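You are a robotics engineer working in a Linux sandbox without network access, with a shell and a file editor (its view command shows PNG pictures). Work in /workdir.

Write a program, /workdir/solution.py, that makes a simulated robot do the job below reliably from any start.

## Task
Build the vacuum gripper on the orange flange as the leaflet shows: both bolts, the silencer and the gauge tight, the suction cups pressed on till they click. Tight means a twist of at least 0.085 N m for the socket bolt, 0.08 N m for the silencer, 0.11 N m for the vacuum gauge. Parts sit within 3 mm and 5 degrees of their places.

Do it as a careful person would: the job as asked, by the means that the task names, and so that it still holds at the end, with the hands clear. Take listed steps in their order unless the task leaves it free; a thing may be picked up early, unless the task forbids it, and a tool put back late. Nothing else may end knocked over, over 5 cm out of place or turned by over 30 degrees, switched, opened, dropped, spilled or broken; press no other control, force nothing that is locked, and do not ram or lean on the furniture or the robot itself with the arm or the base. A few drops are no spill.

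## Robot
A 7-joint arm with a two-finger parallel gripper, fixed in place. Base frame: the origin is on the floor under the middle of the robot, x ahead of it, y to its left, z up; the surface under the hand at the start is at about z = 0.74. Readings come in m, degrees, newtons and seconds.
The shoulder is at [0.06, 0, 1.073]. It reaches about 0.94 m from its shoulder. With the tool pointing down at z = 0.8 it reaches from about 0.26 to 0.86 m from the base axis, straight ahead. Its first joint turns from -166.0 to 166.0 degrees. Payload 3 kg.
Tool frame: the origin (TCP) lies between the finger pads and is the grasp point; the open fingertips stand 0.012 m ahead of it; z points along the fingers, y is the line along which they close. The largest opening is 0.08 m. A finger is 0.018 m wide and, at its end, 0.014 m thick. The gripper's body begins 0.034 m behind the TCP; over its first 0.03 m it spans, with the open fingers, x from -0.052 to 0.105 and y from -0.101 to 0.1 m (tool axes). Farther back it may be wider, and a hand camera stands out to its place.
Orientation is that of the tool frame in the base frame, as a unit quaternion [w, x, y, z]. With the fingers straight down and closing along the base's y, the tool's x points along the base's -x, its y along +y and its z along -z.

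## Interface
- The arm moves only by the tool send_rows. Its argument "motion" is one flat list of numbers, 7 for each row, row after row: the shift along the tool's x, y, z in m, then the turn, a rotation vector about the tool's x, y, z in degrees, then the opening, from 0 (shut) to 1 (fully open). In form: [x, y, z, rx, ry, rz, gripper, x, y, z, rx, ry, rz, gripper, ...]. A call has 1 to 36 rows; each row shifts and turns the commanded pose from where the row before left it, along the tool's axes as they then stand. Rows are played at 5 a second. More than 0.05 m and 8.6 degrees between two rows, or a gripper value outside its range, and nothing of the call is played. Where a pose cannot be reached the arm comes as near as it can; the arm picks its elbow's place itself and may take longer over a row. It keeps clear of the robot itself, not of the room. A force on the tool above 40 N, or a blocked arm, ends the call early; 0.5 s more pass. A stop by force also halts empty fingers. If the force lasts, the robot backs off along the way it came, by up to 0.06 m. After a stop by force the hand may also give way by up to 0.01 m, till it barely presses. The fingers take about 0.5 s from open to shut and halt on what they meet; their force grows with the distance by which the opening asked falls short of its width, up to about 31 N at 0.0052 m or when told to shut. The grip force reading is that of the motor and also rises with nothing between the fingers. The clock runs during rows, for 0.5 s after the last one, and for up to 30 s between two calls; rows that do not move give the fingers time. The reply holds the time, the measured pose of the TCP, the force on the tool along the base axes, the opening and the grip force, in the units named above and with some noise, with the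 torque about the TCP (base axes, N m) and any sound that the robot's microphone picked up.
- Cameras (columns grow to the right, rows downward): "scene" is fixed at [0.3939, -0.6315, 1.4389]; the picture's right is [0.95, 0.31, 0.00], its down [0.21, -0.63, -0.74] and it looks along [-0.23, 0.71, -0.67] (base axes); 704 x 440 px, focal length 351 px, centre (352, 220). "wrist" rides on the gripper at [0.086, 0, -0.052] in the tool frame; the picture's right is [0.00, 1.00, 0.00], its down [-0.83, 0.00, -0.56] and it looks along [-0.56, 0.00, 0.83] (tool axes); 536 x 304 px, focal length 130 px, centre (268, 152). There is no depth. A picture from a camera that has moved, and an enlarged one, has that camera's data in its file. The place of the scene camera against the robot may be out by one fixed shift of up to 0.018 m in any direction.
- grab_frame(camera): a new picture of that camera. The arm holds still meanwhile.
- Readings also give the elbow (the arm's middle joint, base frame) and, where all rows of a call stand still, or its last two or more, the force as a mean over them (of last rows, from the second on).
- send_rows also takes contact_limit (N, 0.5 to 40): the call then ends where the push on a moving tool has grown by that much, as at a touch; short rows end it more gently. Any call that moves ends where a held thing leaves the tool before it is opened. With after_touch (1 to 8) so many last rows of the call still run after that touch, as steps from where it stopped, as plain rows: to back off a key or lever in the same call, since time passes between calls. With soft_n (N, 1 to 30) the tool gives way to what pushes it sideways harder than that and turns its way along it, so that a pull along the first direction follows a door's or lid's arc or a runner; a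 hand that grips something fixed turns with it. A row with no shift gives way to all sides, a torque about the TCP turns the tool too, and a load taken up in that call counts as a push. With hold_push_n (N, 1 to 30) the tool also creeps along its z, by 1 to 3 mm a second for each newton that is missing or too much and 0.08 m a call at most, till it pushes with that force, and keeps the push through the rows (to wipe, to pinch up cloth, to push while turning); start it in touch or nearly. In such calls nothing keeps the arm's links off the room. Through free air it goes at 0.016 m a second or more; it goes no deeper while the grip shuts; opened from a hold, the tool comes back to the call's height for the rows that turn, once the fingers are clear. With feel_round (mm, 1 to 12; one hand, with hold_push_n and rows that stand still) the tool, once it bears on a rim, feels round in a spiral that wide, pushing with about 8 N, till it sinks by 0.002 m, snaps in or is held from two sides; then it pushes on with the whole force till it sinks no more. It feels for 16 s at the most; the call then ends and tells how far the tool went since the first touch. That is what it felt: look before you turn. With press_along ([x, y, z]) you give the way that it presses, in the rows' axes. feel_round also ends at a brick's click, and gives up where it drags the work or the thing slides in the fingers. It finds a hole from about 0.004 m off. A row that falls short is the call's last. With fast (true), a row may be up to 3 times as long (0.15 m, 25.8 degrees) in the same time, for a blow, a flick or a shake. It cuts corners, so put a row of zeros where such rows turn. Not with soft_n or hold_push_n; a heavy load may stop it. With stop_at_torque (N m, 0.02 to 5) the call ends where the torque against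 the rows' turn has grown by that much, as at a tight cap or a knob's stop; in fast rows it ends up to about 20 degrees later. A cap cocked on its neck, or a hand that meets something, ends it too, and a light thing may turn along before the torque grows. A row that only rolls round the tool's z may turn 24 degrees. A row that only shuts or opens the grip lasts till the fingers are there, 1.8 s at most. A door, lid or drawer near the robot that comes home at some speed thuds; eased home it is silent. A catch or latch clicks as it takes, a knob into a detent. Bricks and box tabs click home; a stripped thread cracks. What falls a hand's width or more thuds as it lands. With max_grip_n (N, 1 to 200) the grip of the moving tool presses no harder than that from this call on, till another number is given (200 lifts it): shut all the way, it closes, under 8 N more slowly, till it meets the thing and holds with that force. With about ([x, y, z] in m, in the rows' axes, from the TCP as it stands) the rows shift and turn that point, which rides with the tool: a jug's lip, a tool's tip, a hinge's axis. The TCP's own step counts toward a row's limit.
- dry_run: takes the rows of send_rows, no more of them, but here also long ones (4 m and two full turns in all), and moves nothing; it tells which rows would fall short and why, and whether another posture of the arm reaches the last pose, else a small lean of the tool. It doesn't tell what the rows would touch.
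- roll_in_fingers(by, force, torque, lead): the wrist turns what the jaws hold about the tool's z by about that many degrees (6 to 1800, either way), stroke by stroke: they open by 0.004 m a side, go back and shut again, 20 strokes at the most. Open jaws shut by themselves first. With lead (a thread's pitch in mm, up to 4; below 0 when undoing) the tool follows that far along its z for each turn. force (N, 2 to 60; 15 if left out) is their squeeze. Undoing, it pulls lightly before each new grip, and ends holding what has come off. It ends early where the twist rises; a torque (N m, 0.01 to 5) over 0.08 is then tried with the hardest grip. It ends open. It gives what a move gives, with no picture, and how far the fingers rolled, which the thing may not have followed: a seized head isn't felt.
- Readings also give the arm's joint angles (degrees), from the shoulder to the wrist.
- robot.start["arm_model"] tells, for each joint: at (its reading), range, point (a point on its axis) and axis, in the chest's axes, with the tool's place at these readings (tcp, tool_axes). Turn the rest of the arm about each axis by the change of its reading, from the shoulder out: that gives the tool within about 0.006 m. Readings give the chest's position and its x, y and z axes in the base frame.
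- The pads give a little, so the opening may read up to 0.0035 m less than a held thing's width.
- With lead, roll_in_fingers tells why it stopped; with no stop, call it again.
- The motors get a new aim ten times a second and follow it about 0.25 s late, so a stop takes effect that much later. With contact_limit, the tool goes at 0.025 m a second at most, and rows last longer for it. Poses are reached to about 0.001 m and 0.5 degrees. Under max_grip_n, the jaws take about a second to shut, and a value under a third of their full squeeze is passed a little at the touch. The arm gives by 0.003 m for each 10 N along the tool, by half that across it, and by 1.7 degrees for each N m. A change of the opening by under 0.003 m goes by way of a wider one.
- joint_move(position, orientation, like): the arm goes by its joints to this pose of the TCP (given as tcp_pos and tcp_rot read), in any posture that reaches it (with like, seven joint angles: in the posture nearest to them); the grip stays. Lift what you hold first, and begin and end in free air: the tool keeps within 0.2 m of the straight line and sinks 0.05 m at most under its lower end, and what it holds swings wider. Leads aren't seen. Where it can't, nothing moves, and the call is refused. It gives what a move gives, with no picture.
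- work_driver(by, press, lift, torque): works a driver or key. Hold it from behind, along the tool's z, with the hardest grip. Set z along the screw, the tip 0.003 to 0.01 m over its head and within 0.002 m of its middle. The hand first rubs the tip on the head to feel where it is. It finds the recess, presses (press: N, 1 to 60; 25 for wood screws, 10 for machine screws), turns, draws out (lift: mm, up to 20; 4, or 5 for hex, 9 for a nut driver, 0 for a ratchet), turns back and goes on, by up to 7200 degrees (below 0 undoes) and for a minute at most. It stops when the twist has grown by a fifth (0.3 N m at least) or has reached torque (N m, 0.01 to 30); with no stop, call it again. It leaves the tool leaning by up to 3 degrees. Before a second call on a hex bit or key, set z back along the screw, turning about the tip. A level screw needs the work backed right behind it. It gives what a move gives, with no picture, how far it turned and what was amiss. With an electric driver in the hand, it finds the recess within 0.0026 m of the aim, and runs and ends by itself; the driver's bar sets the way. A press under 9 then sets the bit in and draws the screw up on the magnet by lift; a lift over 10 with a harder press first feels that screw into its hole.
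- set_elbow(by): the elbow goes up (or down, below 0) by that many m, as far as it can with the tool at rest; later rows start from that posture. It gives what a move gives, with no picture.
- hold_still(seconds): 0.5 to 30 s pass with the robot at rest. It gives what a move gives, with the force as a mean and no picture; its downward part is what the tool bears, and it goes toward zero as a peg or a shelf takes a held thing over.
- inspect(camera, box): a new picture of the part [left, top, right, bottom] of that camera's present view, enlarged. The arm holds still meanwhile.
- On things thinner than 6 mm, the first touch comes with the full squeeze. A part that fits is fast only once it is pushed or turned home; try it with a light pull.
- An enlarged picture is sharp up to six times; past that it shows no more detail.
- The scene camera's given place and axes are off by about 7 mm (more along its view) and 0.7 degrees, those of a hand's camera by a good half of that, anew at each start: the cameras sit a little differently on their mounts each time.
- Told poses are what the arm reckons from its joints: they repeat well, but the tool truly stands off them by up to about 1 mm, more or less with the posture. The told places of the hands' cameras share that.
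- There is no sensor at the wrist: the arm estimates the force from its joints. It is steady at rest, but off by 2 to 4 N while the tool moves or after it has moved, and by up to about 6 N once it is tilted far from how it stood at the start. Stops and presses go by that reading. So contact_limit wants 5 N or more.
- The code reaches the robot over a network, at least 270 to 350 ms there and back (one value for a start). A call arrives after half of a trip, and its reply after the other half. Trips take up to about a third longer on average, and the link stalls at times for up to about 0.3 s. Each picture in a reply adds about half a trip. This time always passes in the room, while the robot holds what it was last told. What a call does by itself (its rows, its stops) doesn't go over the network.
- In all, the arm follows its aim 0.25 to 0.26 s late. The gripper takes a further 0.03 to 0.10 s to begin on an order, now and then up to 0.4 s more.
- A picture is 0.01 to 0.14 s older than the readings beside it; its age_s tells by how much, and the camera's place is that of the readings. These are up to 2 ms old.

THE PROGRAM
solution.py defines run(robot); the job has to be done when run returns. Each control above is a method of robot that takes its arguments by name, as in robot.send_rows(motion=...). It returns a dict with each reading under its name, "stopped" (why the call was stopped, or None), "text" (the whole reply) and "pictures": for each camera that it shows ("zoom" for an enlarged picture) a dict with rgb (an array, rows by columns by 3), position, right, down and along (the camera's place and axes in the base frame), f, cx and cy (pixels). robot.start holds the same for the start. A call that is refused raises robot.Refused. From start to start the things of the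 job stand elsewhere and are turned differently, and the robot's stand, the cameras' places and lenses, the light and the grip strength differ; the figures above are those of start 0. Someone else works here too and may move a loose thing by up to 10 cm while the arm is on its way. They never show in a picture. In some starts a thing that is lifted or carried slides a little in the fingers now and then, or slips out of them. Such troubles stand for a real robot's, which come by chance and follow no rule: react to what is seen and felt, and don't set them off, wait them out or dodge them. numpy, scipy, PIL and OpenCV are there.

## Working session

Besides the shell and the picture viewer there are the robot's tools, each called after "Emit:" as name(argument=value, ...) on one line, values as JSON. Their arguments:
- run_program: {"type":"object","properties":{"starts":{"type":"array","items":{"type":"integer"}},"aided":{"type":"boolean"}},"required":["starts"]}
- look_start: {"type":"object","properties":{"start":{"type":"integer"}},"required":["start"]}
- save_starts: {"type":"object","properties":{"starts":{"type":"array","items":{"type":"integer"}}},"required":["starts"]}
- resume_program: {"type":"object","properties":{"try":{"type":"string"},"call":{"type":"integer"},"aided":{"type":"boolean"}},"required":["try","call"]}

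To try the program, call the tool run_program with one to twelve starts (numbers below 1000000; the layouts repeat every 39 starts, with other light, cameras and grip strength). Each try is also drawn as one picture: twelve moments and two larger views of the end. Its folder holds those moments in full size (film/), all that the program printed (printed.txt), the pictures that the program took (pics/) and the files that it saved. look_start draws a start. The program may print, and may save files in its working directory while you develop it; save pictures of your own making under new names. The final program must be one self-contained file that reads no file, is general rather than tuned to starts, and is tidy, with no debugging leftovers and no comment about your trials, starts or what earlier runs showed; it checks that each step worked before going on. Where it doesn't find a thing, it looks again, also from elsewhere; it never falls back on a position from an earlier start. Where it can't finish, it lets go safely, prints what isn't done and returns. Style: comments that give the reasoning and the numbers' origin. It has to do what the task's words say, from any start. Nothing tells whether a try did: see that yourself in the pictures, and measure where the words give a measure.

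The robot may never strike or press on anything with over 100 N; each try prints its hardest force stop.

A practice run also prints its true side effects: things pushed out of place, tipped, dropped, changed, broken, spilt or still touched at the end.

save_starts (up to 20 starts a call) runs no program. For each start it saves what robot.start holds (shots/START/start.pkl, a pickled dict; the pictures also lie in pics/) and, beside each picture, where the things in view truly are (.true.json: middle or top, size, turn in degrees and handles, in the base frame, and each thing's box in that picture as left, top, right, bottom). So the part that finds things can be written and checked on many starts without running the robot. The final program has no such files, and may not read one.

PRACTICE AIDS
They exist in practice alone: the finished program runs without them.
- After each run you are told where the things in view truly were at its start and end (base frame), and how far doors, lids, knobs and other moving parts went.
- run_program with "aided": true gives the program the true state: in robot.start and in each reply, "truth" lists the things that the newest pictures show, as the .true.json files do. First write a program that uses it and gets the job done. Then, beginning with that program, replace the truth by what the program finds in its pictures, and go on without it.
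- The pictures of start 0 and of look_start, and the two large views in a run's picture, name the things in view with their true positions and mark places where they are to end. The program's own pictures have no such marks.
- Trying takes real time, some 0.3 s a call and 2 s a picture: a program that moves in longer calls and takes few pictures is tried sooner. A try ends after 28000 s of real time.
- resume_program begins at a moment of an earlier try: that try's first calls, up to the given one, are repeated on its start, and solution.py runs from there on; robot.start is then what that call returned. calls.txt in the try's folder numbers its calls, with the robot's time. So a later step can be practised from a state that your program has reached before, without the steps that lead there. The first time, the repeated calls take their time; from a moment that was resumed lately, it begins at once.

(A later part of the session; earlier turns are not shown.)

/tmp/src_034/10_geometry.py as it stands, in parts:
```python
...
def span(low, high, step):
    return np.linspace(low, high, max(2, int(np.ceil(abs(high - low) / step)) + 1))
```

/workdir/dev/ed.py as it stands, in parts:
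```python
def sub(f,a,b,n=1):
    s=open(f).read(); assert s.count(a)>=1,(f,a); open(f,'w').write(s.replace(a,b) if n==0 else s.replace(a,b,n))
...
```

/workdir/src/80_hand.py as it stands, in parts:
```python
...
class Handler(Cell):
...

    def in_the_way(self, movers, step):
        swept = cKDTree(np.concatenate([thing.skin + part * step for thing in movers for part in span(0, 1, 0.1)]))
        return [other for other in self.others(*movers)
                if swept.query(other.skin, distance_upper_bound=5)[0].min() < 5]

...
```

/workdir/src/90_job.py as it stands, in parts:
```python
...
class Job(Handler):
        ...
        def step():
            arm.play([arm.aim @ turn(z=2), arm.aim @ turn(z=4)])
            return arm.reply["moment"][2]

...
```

```bash
cd /workdir; cat src/70_cell.py; cat dev/sim.py; cat dev/ed.py; cat dv.sh build.sh
```

```text
# ---------------------------------------------------------------- knowing the bench and moving over it

class Cell:
    """The arm, its camera and what is known of the things on the bench."""

    def __init__(self, robot):
        self.arm = Arm(robot)
        self.camera = HandCamera(self.arm)
        self.things = []
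        self.flange = self.bench = self.cloth = self.search = None
        # The thing in the fingers, its pose in the tool's frame (now and at first), and how it was taken.
        self.held = self.grip = self.first_grip = self.grasp = self.lean = None

    def loose(self, kind):
        return [thing for thing in self.things if thing.kind is kind and not thing.mounted]

    def holds(self, kind):
        return self.held is not None and self.held.kind is kind

    def others(self, *but):
        return [thing for thing in self.things if thing is not self.held and thing not in but]

    def distance(self, thing):
        return np.linalg.norm((thing.middle - self.arm.shoulder)[:2])

    def obstacles(self, *but):
        return np.concatenate([np.zeros((0, 3))] + [thing.skin for thing in self.others(*but)])

    # -- clearance

    def room(self, tool, opening, points, load=False):
        """The least gap between `points` or the bench and a hand that comes in along its own axis."""
        slabs = np.array(finger_slabs(opening) + HAND_SLABS, float)
        if load:
            skin = place(self.grip, self.held.kind.skin)
            slabs = np.r_[slabs, [[skin.min(0), skin.max(0)]]]
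        lowest = (tool[2, 3] + (slabs * tool[2, :3]).min(1).sum(1)).min() - BENCH
        local = place(invert(tool), points)
        local = local[(np.abs(local[:, :2]) < 150).all(1) & (local[:, 2] < slabs[:, 1, 2].max() + 30)]
        slabs[:, 0, 2] = -1000
        outside = np.maximum(np.maximum(slabs[:, :1] - local, local - slabs[:, 1:]), 0)
        return min(np.sqrt((outside ** 2).sum(2).min(initial=900)), 3 * lowest)

    def reachable(self, tool, points):
        """Whether the arm gets there with its wrist, some 65 mm in radius, clear of everything."""
        posture = self.arm.posture(tool)
        if posture is None:
            return False
        wrist = posture[1][5]
        return wrist[2] > BENCH + 100 and np.linalg.norm(points - wrist, axis=1).min() > 90

    def can_set_down(self, tool, points, rise):
        """Whether the arm can come down to a pose from `rise` above it, and then draw back along the fingers."""
        return all(self.reachable(pose, points) for pose in (tool, raised(tool, rise), backed(tool, 55)))

    def within_reach(self, tool, radius):
        """The same pose, drawn in to at most `radius` from the shoulder."""
        out = (tool[:3, 3] - self.arm.shoulder) * [1, 1, 0]
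        return shift(*(out * min(0.0, radius / np.linalg.norm(out) - 1))) @ tool

    def route(self, start, goal):
        """Stops on the way up, across and down to the goal, no higher than is needed to pass over everything."""
        arm, points = self.arm, self.obstacles()

        def room(tool):
            return self.room(tool, max(arm.width, arm.opening), points, self.held is not None)

        def clear(stops, least):
            return all(room(tool) > least for a, b in zip(stops, stops[1:])
                       for tool in arm.between(a, b, lambda far, angle: 1 + int(max(far / 10, angle / 5))))

        def climb(tool, height):
            # The hand crosses upright and short of full stretch, where it is free to turn.
            top = self.within_reach(hand_pose((*tool[:2, 3], height), yaw_of(tool)), 740)
            firsts = [raised(tool, np.clip(height - tool[2, 3], 0, rise)) for rise in (30, 0, 60, 100)]
            for first in firsts + [backed(tool, 50)] * int(height - tool[2, 3] > 50):
                if clear([tool, first, top], min(room(tool) - 1, 5)):
                    return [tool, first, top]
            return None

        for height in max(start[2, 3], goal[2, 3]) + np.arange(0, 300, 15):
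            up, down = climb(start, height), climb(goal, height)
            if up and down and clear([up[-1], down[-1]], 14):
                stops = up + down[::-1]
                return [stop for before, stop in zip(stops, stops[1:]) if max(gap(before, stop)) > 0.01]
        raise Trouble("there is no clear way for the hand")

    def travel(self, goal):
        self.arm.go(*self.route(self.arm.aim, goal) or [goal], speed=200)

    def untwist(self):
        """Near its own shoulder the arm can wind up between its first and third joints; this unwinds it."""
        arm = self.arm
        if abs(arm.reply["joint angles"][2]) > 70:
            # In a move by its joints the hand may sink by 50 mm, and the leaflet stands 265 mm tall.
            arm.play(arm.line(raised(arm.aim, BENCH + 340 + 100 * bool(self.held) - arm.aim[2, 3]), 150))
            tool = self.within_reach(hand_pose(arm.aim[:3, 3], azimuth(arm.shoulder - arm.aim[:3, 3])), 650)
            x, y, z, w = Rotation.from_matrix(tool[:3, :3]).as_quat().tolist()
            like = [azimuth(tool[:3, 3] - arm.shoulder), 20.0, 0.0, 90.0, 0.0, 70.0, 0.0]
            arm.leave_to("joint_move", position=(tool[:3, 3] / 1000).tolist(), orientation=[w, x, y, z], like=list(map(float, like)))

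    # -- looking

    def paint(self, view):
        sort_paints(view, self.cloth)
        tool = self.camera.tool_at(view)
        wipe(view, Shape(slabs=finger_slabs(self.arm.width)), tool)
        if self.held:
            wipe(view, self.held.kind.shape, tool @ self.grip)
        return view

    def look_at(self, *bodies):
        """A close-up of (shape, pose) bodies or of points; it knows what the hand hides in it."""
        points = np.concatenate([place(body[1], body[0].skin(8)) if isinstance(body, tuple) else body for body in bodies])
        margin = dots((-6, 6), (-6, 6), (-6, 6))
        view = self.camera.close_up((points[:, None] + margin).reshape(-1, 3))
        view.tool = self.camera.tool_at(view)
        view.screens = [(hand_shape(self.arm.width), view.tool)]
        return view

    def all_in_place(self):
        """Whether the loose things near the hand are still there: none shows bare bench instead."""
        view = self.paint(self.camera.whole())
        for thing in self.others():
            if not thing.mounted and np.linalg.norm((thing.middle - self.arm.pose[:3, 3])[:2]) < 200:
                seen = paints_at(view, place(thing.pose, thing.kind.patches[0][1]))
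                if (seen & CLOTH > 0).mean() > 0.85:
                    return False
        return True

    def look_for_flange(self):
        """About where the flange is; if it does not show from here, the arm rises and swings round to look."""
        arm = self.arm
        lookout = self.within_reach(hand_pose((*arm.aim[:2, 3], BENCH + 330), yaw_of(arm.aim)), 550)
        for swing in (None, 0, 30, 60, 30, 0, -30, -60):
            if swing is not None:
                arm.go(shift(*arm.shoulder) @ turn(z=swing) @ shift(*-arm.shoulder) @ lookout)
            score, spot = spot_flange(self.camera.whole())
            if score > 0.02:  # the flange scores 0.03 to 0.13, other orange things under 0.01
                return np.array([*spot[:2], FLANGE_TOP])
        raise Trouble("the orange flange is not to be seen")

    def find_flange(self):
        """Find the flange, and calibrate the hand camera on it."""
        arm, camera = self.arm, self.camera
        spot = self.look_for_flange()
        facing = azimuth(spot - arm.shoulder) + 180
        arm.go(self.within_reach(hand_pose(spot + 200 * UP, facing) @ shift(x=20), 740), speed=200)
        view = camera.close_up(spot + dots((-90, 90), (-90, 90), (-40, 0)))
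        pose = search(FLANGE_FACE, shift(*spot), [view], 55)
        pose = best_of(FLANGE, spun(pose @ turn(z=facing + 90), 90, 1.5), [view], blur=0.8)
        pose = Fit(FLANGE, pose, [view], (3, 3, 5, 0, 0, 3)).pose
        pose = raised(pose, FLANGE_TOP - pose[2, 3])
        views = []
        for swing, back, up in ((90, 0, 95), (0, 0, 95), (0, 70, 110), (-90, 70, 95), (-90, 0, 95), (-180, 0, 95)):
            arm.go(self.within_reach(hand_pose(pose[:3, 3] + up * UP, facing - swing) @ shift(x=-back), 775), speed=200)
            views.append(camera.close_up(place(pose, dots((-55, 55), (-45, 45), (-42, 0)))))
        # The flange is screwed down square to the bench, so its pose serves as the bench's frame too.
        camera.correction, self.bench = calibrate(views, pose)
        for view in views:
            view.pose = view.told @ camera.correction
        pose = max((self.bench, self.bench @ turn(z=180)), key=lambda pose: Fit(
            DOWELS, pose, views, (0.1, 0.1, 1, 0, 0, 0.1), [(FLANGE_FACE, pose)], (0.6, 0.4)).support)
        self.flange = Thing(flange_kind, pose, mounted=True)
        self.things = [self.flange]

    def survey(self, thorough=False):
        """Look over the bench from 280 mm up and find all that is not yet built in; from more places if a thing is missing."""
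        known = [thing for thing in self.things if thing.mounted or thing.perched]
        wanted = [(kind, count - sum(thing.kind is kind for thing in known + [self.held] if thing))
                  for kind, count in INVENTORY]
        views = []
        for places in (((-170, -30), (40, -30), (250, -30), (0, 110)),
                       ((-230, 90), (-330, -130), (-60, -170), (190, -170), (400, -130), (260, 90))):
            for x, y in places:
                tool = hand_pose(place(self.bench, (x, y, 230)), azimuth(self.bench[:, 0]) - 90)
                tool = self.within_reach(tool, 740)
                if self.arm.posture(tool):
                    self.travel(tool)
                    views.append(self.camera.mosaic())
                    self.untwist()
            if self.cloth is None:
                pixels = views[1].project(place(self.bench, grid(span(-200, 300, 10), span(-200, 150, 10), [-50])[:, :, 0]))
                self.cloth = np.median(views[1].sample(tints(views[1]), pixels)[views[1].shows(pixels)], 0)
            self.search = Search([self.paint(view) for view in views], self.bench, known)
            if not any(thing.kind is leaflet_kind for thing in known):
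                pose, _ = sweep(leaflet_kind, turn(x=-34), self.bench @ shift(0, 220, -50), views, 100, 60)
                self.search.add(Thing(leaflet_kind, pose, mounted=True))
            missing = thorough
            for kind, count in wanted:
                if count and self.search.find(kind, count) < count:
                    missing = True
                elif kind is block_kind:
                    missing |= not self.search.find_key(self.search.things[-1], self.holds(key_kind))
            self.things = self.search.things + [self.held] * bool(self.held)
            if not missing:
                break


exec(open('/workdir/dev/off.py').read())
def fake(c):
    """Replace motion by pose bookkeeping."""
    trail=[]; nm=lambda t:t.kind.name.split()[-1][:4]
    def pick(thing,plan):
        g,yaw,lean=plan; tool=g.tool(thing.pose,yaw,lean); c.arm.opening=c.arm.width=g.opening
        c.route(c.arm.aim,backed(tool,60))
        c.held,c.grip,c.grasp,c.lean=thing,invert(tool)@thing.pose,g,lean; c.first_grip=c.grip
        c.arm.aim=c.arm.pose=raised(tool,35); c.arm.opening=c.arm.width=g.width
        trail.append(f"{nm(thing)}"+(f"^{tilt_of(thing.pose):.0f}" if tilt_of(thing.pose)>5 else '')+(f"/{lean}" if lean else '')+'R'*g.rough)
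    def put_down():
        opening=max(c.grasp.opening,GRASPS[c.held.kind].opening); tool=c.plan_parking(opening); c.route(c.arm.aim,raised(tool,35))
        t=c.held; p=tool@c.grip; c.held=None; c.arm.aim=c.arm.pose=raised(tool,50)
        tl=tilt_of(p); rest=min(t.kind.rests,key=lambda r:abs(tilt_of(r)-tl)+(100 if 20<tl<160 and not lies(r) else 0))
        t.pose=shift(*place(p,t.kind.middle)[:2],BENCH)@turn(z=azimuth(p[:,2])-90)@rest
        trail.append(f'>{tl:.0f}')
    def slide(thing,plan,step):
        for t in [thing]+c.loose(block_kind)*(thing.kind is key_kind): t.pose=shift(*step)@t.pose
        trail.append(f'SLIDE {nm(thing)} {np.linalg.norm(step):.0f}/{plan[2]}')
    def insert(base,seat,entry,yaw,force):
        tool=holding(c.grip,base.pose@seat,yaw); c.route(c.arm.aim,raised(tool,entry+55)); c.arm.aim=c.arm.pose=tool
    def let_go(opening=None):
        t=c.held; t.pose=c.arm.pose@c.grip; c.held=None; return t
    def withdraw(by): c.arm.aim=c.arm.pose=raised(c.arm.aim,by)
    def tighten(x,y):
        c.take_key(); head=shift(x,y,BOLT_RESTING+BOLT.length)
        assert c.plan_placing(c.held,c.grip,raised(c.plate.pose@head,5),ALL_ROUND)
    def screw(kind,x,y,entry,resting,*a): c.mount(kind,c.plate,shift(x,y,resting),entry)
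    c.pick,c.put_down,c.slide,c.insert,c.let_go,c.withdraw,c.tighten_bolt,c.screw_on=pick,put_down,slide,insert,let_go,withdraw,tighten,screw
    c.confirm=c.check_grip=lambda *a:None
    return trail
def whole(c,first=2):
    trail=fake(c); t0=time.time()
    for name,step,given in list(c.steps())[first:]:
        try: step(*given)
        except Trouble as e: trail.append(f'FAIL {name}: {e}'); break
    return ' '.join(trail)+f' {time.time()-t0:.0f}s'
if __name__=='__main__':
    for run in sys.argv[1:]: print(run,whole(load(run,2)),flush=True)
def sub(f,a,b,n=1):
    s=open(f).read(); assert s.count(a)>=1,(f,a); open(f,'w').write(s.replace(a,b) if n==0 else s.replace(a,b,n))
def between(f,a,b,new):
    s=open(f).read(); i=s.index(a); j=s.index(b,i) if b else len(s); open(f,'w').write(s[:i]+new+s[j:])
A,C,S,F,D,L,H,J=[f'/workdir/src/{n}.py' for n in('20_arm','30_camera','40_shapes','50_fit','60_find','70_cell','80_hand','90_job')]
#!/bin/bash
cd /workdir; ./build.sh dev/dbg.py dev/x1.py "$@"
#!/bin/bash
cd /workdir; cat src/*.py "$@" > solution.py; python3 -m py_compile solution.py
```

```bash
cd /workdir; cat > /tmp/e.py <<'EOF'
exec(open('/workdir/dev/ed.py').read())
sub(H,'''    def in_the_way(self, movers, step):
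        swept = cKDTree(np.concatenate([thing.skin + part * step for thing in movers for part in span(0, 1, 0.1)]))
''','''    def in_the_way(self, movers, step, beyond=0.0):
        """What the movers would come within 5 mm of, once they are `beyond` the first mm of a step."""
        parts = span(beyond / np.linalg.norm(step), 1, 0.1)
        swept = cKDTree(np.concatenate([thing.skin + part * step for thing in movers for part in parts]))
''')
EOF
python3 /tmp/e.py; ./dv.sh; cat dev/off.py; cat dev/dbg.py dev/x1.py; time python3 dev/sim.py 034_start35 034_start43 031_start29 033_start18
```

```text
import pickle,glob,sys,time
sys.path[:0]=['/workdir/dev','/workdir']
from mont import mont
exec(''.join(open(f).read() for f in sorted(glob.glob('/workdir/src/*.py')))+open('/workdir/dev/dbg.py').read())
np.set_printoptions(suppress=True,linewidth=200,precision=2)
def mk(d,corr=None):
    v=View.__new__(View); v.__dict__.update(d); v.smooth=cv2.GaussianBlur(v.rgb.astype(np.float32),(0,0),.7)
    if corr is not None: v.pose=v.told@corr
    return v
KINDS={k.name:k for k in list(globals().values()) if isinstance(k,Kind)}
def load(run,step):
    d=(glob.glob(f'/workdir/runs/{run}')+glob.glob(f'/workdir/runs/{run}*'))[0]; S=pickle.load(open(f'{d}/state{step:02d}.pkl','rb'))
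    class R: start={**pickle.load(open('/workdir/shots/0/start.pkl','rb')),**S['model']}
    c=Job(R); c.camera.correction=S['corr']; c.arm.aim=c.arm.pose=S['aim']; c.arm.opening=c.arm.width=S['opening']; c.__dict__.update(S['d'])
    for n,p,m,e in S['things']:
        t=Thing(KINDS[n],p,m); t.__dict__.update(e); c.things.append(t)
    c.flange=c.things[0]
    old_key(c,S)
    for k in('held','plate'): setattr(c,k,None if S[k] is None else c.things[S[k]])
    if S['grasp']: c.grasp=Grasp(0,0,0); c.grasp.__dict__.update(S['grasp'])
    if S['area'] is not None:
        c.search=Search.__new__(Search); c.search.ground=place(c.flange.pose, grid(span(-600, 700, 3.), span(-400, 450, 3.), [-50])[:, :, 0])
        sh=c.search.ground.shape[:2]; c.search.area=np.unpackbits(S['area'])[:sh[0]*sh[1]].reshape(sh)>0
    return c
import pickle, time as _time
from PIL import Image as _Image
DBG=[]
def dump(name,obj): pickle.dump(obj,open(name+'.pkl','wb'))
def overlay(fit,name=None):
    ims=[]
    for o in fit.outlines:
        im=cv2.resize(o.view.rgb,None,fx=2,fy=2,interpolation=cv2.INTER_CUBIC)
        for a,g in zip(o.drawn(fit.pose)[0],o.borne_out(fit.pose)):
            cv2.circle(im,(int(round((a[0]*2+.5)*16)),int(round((a[1]*2+.5)*16))),16,(255,255,0) if g else (255,0,255),-1,cv2.LINE_AA,4)
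        ims.append(im)
    if name: _Image.fromarray(np.hstack(ims)).save(name+'.jpg',quality=88)
    return ims

def old_key(c,S):
    if 'key_seat' in S['d']:
        for t in c.loose(key_kind): t.pose=t.pose@turn(z=90)
import inspect as _inspect, os as _os
np.set_printoptions(suppress=True,precision=2,linewidth=200)
N=[0]; QUIET=[False]; _LOG=open('log.txt','w',buffering=1)
def log(*a): print(*a,file=_LOG)
_fit0=Fit.__init__
def _fit(self,shape,*a,**k):
    _fit0(self,shape,*a,**k)
    fr=_inspect.currentframe().f_back
    names=[]
    while fr and len(names)<3: names.append(fr.f_code.co_name); fr=fr.f_back
    if any(n in('settle','calibrate','find_flange') for n in names): return
    tag=[n for n in names if not n.startswith('<')][0]
    nm=[k for k,v in globals().items() if v is shape]
    N[0]+=1; overlay(self,f'o{N[0]:03d}_{tag}'); log(f' o{N[0]}',tag,*nm[:1],f'{self.support:.2f}',self.change.round(2))
Fit.__init__=_fit
CALLS=[0]
def txt(r):
    L=[l for l in r['text'].split('\n') if not l.startswith(('joint angles','elbow','chest','t:','tcp_rot','truth','joints allow','stopped in row'))]
    log('    ','; '.join(L)[:600])
_call0=Arm.call
def _call(self,name,**k):
    r=_call0(self,name,**k)
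    extra={a:b for a,b in k.items() if a!='motion'}
    keys=set(r)-{'t','tcp_pos','tcp_rot','wrist_force','moment','width','grasp_force','joint angles','elbow','chest position','chest axes','stopped','text','pictures','mean force','truth',"joints allow a turn about the tool's z of"}; keys={k for k in keys if not k.startswith('stopped in')}
    if name not in('send_rows','hold_still') or (extra and 'max_grip_n' not in extra and 'seconds' not in extra) or r['stopped'] or keys:
        log(f"  t={r['t']}",name,extra,'STOP:'+r['stopped'][:60] if r['stopped'] else ''); txt(r)
    return r
Arm.call=_call
_h0=Arm.home_in
def _h(self,goal,back,point=(0,0,0),within=.35):
    t=self.reply['t']; _h0(self,goal,back,point,within); log('  home_in',(place(self.pose,point)-place(goal,point)).round(2),f"{self.reply['t']-t:.1f}s")
Arm.home_in=_h
def snap(c,t,spread=(.5,.5,3,1,1,0)):
    v=c.look_at(t.body)
    f=Fit(t.kind.shape,t.pose,[v],spread,c.near(t,t.middle)); return f
def shot(c,name,*bodies):
    _Image.fromarray(c.look_at(*bodies).rgb).save(name+'.jpg')

import traceback as _tb
class _Proxy:
    def __init__(s,r): s.r=r; s.start=r.start; s.Refused=r.Refused
    def __getattr__(s,n):
        f=getattr(s.r,n)
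        def g(**k):
            CALLS[0]+=1
            return f(**k)
        return g
def _nm(x): return x.kind.name if isinstance(x,Thing) else x.name if isinstance(x,Kind) else ''
def _trace(cls,name,show=None):
    f=getattr(cls,name)
    def g(self,*a,**k):
        log(f"> {name.replace('close_on','pick')} {' '.join(filter(None,map(_nm,a)))} t={self.arm.reply['t']:.0f} call={CALLS[0]}",*(show(self,*a) if show else ()))
        return f(self,*a,**k)
    setattr(cls,name,g)
_trace(Handler,'close_on',lambda s,t,p:(t.middle.round(0),f'tilt {tilt_of(t.pose):.0f} yaw {p[1]:.0f} lean {p[2]} depth {p[0].depth}'+' ROUGH'*p[0].rough))
for _n in ('put_down','bring','let_go'): _trace(Handler,_n)
_trace(Handler,'slide',lambda s,t,p,st:(st.round(),))
for _n in ('recover','make_room','draw_nearer'): _trace(Job,_n)
_s0=Cell.survey
def _s(self,*a,**k):
    log(f"> survey t={self.arm.reply['t']:.0f}"); _s0(self,*a,**k); N[0]+=1
    if self.search:
        ims=[]
        for v in self.search.views:
            im=v.rgb.copy()
            for t in self.things:
                if t is self.held: continue
                p=v.project(t.middle); cv2.circle(im,(int(p[0]),int(p[1])),10,(255,255,0),1); cv2.putText(im,t.kind.name.split()[-1][:4],(int(p[0])+10,int(p[1])),0,.45,(255,255,0),1)
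            ims.append(im)
        ims+=[ims[0]*0]*(len(ims)%2)
        _Image.fromarray(np.vstack([np.hstack(ims[i:i+2]) for i in range(0,len(ims),2)])).save(f'o{N[0]:03d}_survey.jpg',quality=85)
    for t in self.things:
        if not t.mounted: log('    ',t.kind.name,t.middle.round(0),f'tilt {tilt_of(t.pose):.0f}',f"{getattr(t,'merit',0):.2f}")
Cell.survey=_s
_ho=Job.height_over
def _hov(self,b,t,h):
    r=_ho(self,b,t,h); log('  height',t.kind.name,r and round(r,2),'want',(invert(b.pose)@t.pose)[2,3].round(1)); return r
Job.height_over=_hov
_tw=Job.twist_home
def _twh(self,o):
    t=self.arm.reply['t']; r=_tw(self,o); log('  twist borne',round(r,2),f"{self.arm.reply['t']-t:.0f}s"); return r
Job.twist_home=_twh
_T0=Trouble.__init__
def _T(self,*a):
    _T0(self,*a); log('!! TROUBLE',*a,[f.name for f in _tb.extract_stack()[:-1] if not f.name.startswith(('_','g','<'))][-4:])
Trouble.__init__=_T
def store(c,name):
    st=c.arm.robot.start
    K=lambda t:None if t is None else c.things.index(t)
    d={k:v for k,v in c.__dict__.items() if k not in('arm','camera','things','search','flange','held','plate','grasp')}
    dump(name,dict(corr=c.camera.correction,things=[(t.kind.name,t.pose,t.mounted,{k:v for k,v in t.__dict__.items() if k not in('kind','pose','mounted')}) for t in c.things],d=d,
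        model={k:st[k] for k in ('arm_model','chest position')},aim=c.arm.aim,opening=c.arm.opening,held=K(c.held),plate=K(c.plate),grasp=c.grasp and c.grasp.__dict__,calls=CALLS[0],step=STEP[0],
        area=c.search and np.packbits(c.search.area)))
STEP=[0]; STOP=[99]
_a0=Job.attempt
def _a(self,name,step,given):
    STEP[0]=[n for n,_,_ in self.steps()].index(name)
    if STEP[0]<FIRST[0]: return True
    if STEP[0]>=STOP[0]: return False
    log(f"==== {STEP[0]} {name} t={self.arm.reply['t']:.0f} call={CALLS[0]}",np.round(self.arm.reply['joint angles'])); store(self,f'state{STEP[0]:02d}')
    return _a0(self,name,step,given)
Job.attempt=_a
FIRST=[0]
def restore(robot,blob):
    import base64,zlib
    S=pickle.loads(zlib.decompress(base64.b64decode(blob)))
    CALLS[0]=S['calls']; r=robot.hold_still(seconds=.5)
    robot.start={**r,**S['model']}
    c=Job(robot); c.camera.correction=S['corr']; c.arm.aim=S['aim']; c.arm.opening=S['opening']; c.__dict__.update(S['d'])
    K={k.name:k for k in list(globals().values()) if isinstance(k,Kind)}
    for n,p,m,e in S['things']:
        t=Thing(K[n],p,m); t.__dict__.update(e); c.things.append(t)
    c.flange=c.things[0]
    old_key(c,S)
    for k in('held','plate'): setattr(c,k,None if S[k] is None else c.things[S[k]])
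    if S['grasp']: c.grasp=Grasp(0,0,0); c.grasp.__dict__.update(S['grasp'])
    if S['area'] is not None:
        c.search=Search.__new__(Search); c.search.ground=place(c.flange.pose if c.bench is None else c.bench, grid(span(-600, 700, 3.), span(-400, 450, 3.), [-50])[:, :, 0])
        sh=c.search.ground.shape[:2]; c.search.area=np.unpackbits(S['area'])[:sh[0]*sh[1]].reshape(sh)>0
    FIRST[0]=S['step']
    if c.bench is None: c.bench=c.flange.pose
    return c
def run(robot):
    robot=_Proxy(robot)
    try:
        c=restore(robot,BLOB) if 'BLOB' in globals() else Job(robot)
        globals().get('experiment',Job.work)(c)
        log('END t=',c.arm.reply['t'])
    except Exception:
        log(_tb.format_exc()); print(_tb.format_exc()[-600:])
034_start35 disc cup/-20 >0 cup/20 >0 bolt >0 bolt >0 plat bolt bolt cup >0 SLIDE boar 40/0 sile >0 SLIDE boar 40/0 SLIDE key 85/-30 key cart sile gaug cup cup cup cup SLIDE key 85/-30 SLIDE boar 80/0 67s
034_start43 disc cup >0 sile >0 cart >0 plat bolt bolt SLIDE key 55/-20 key cart sile gaug cup cup cup cup/10 SLIDE key 55/-20 49s
031_start29 disc plat bolt bolt cup >0 SLIDE key 55/-20 key cart sile/20 gaug cup/10 cup cup cup SLIDE key 55/-20 23s
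033_start18 disc cup >0 sile/30 >0 SLIDE key 25/0 bolt/30 >0 plat/10 bolt/10 bolt key cart sile gaug cup cup cup cup SLIDE key 25/0 120s
real	4m20.138s
user	4m11.397s
sys	0m6.485s
```

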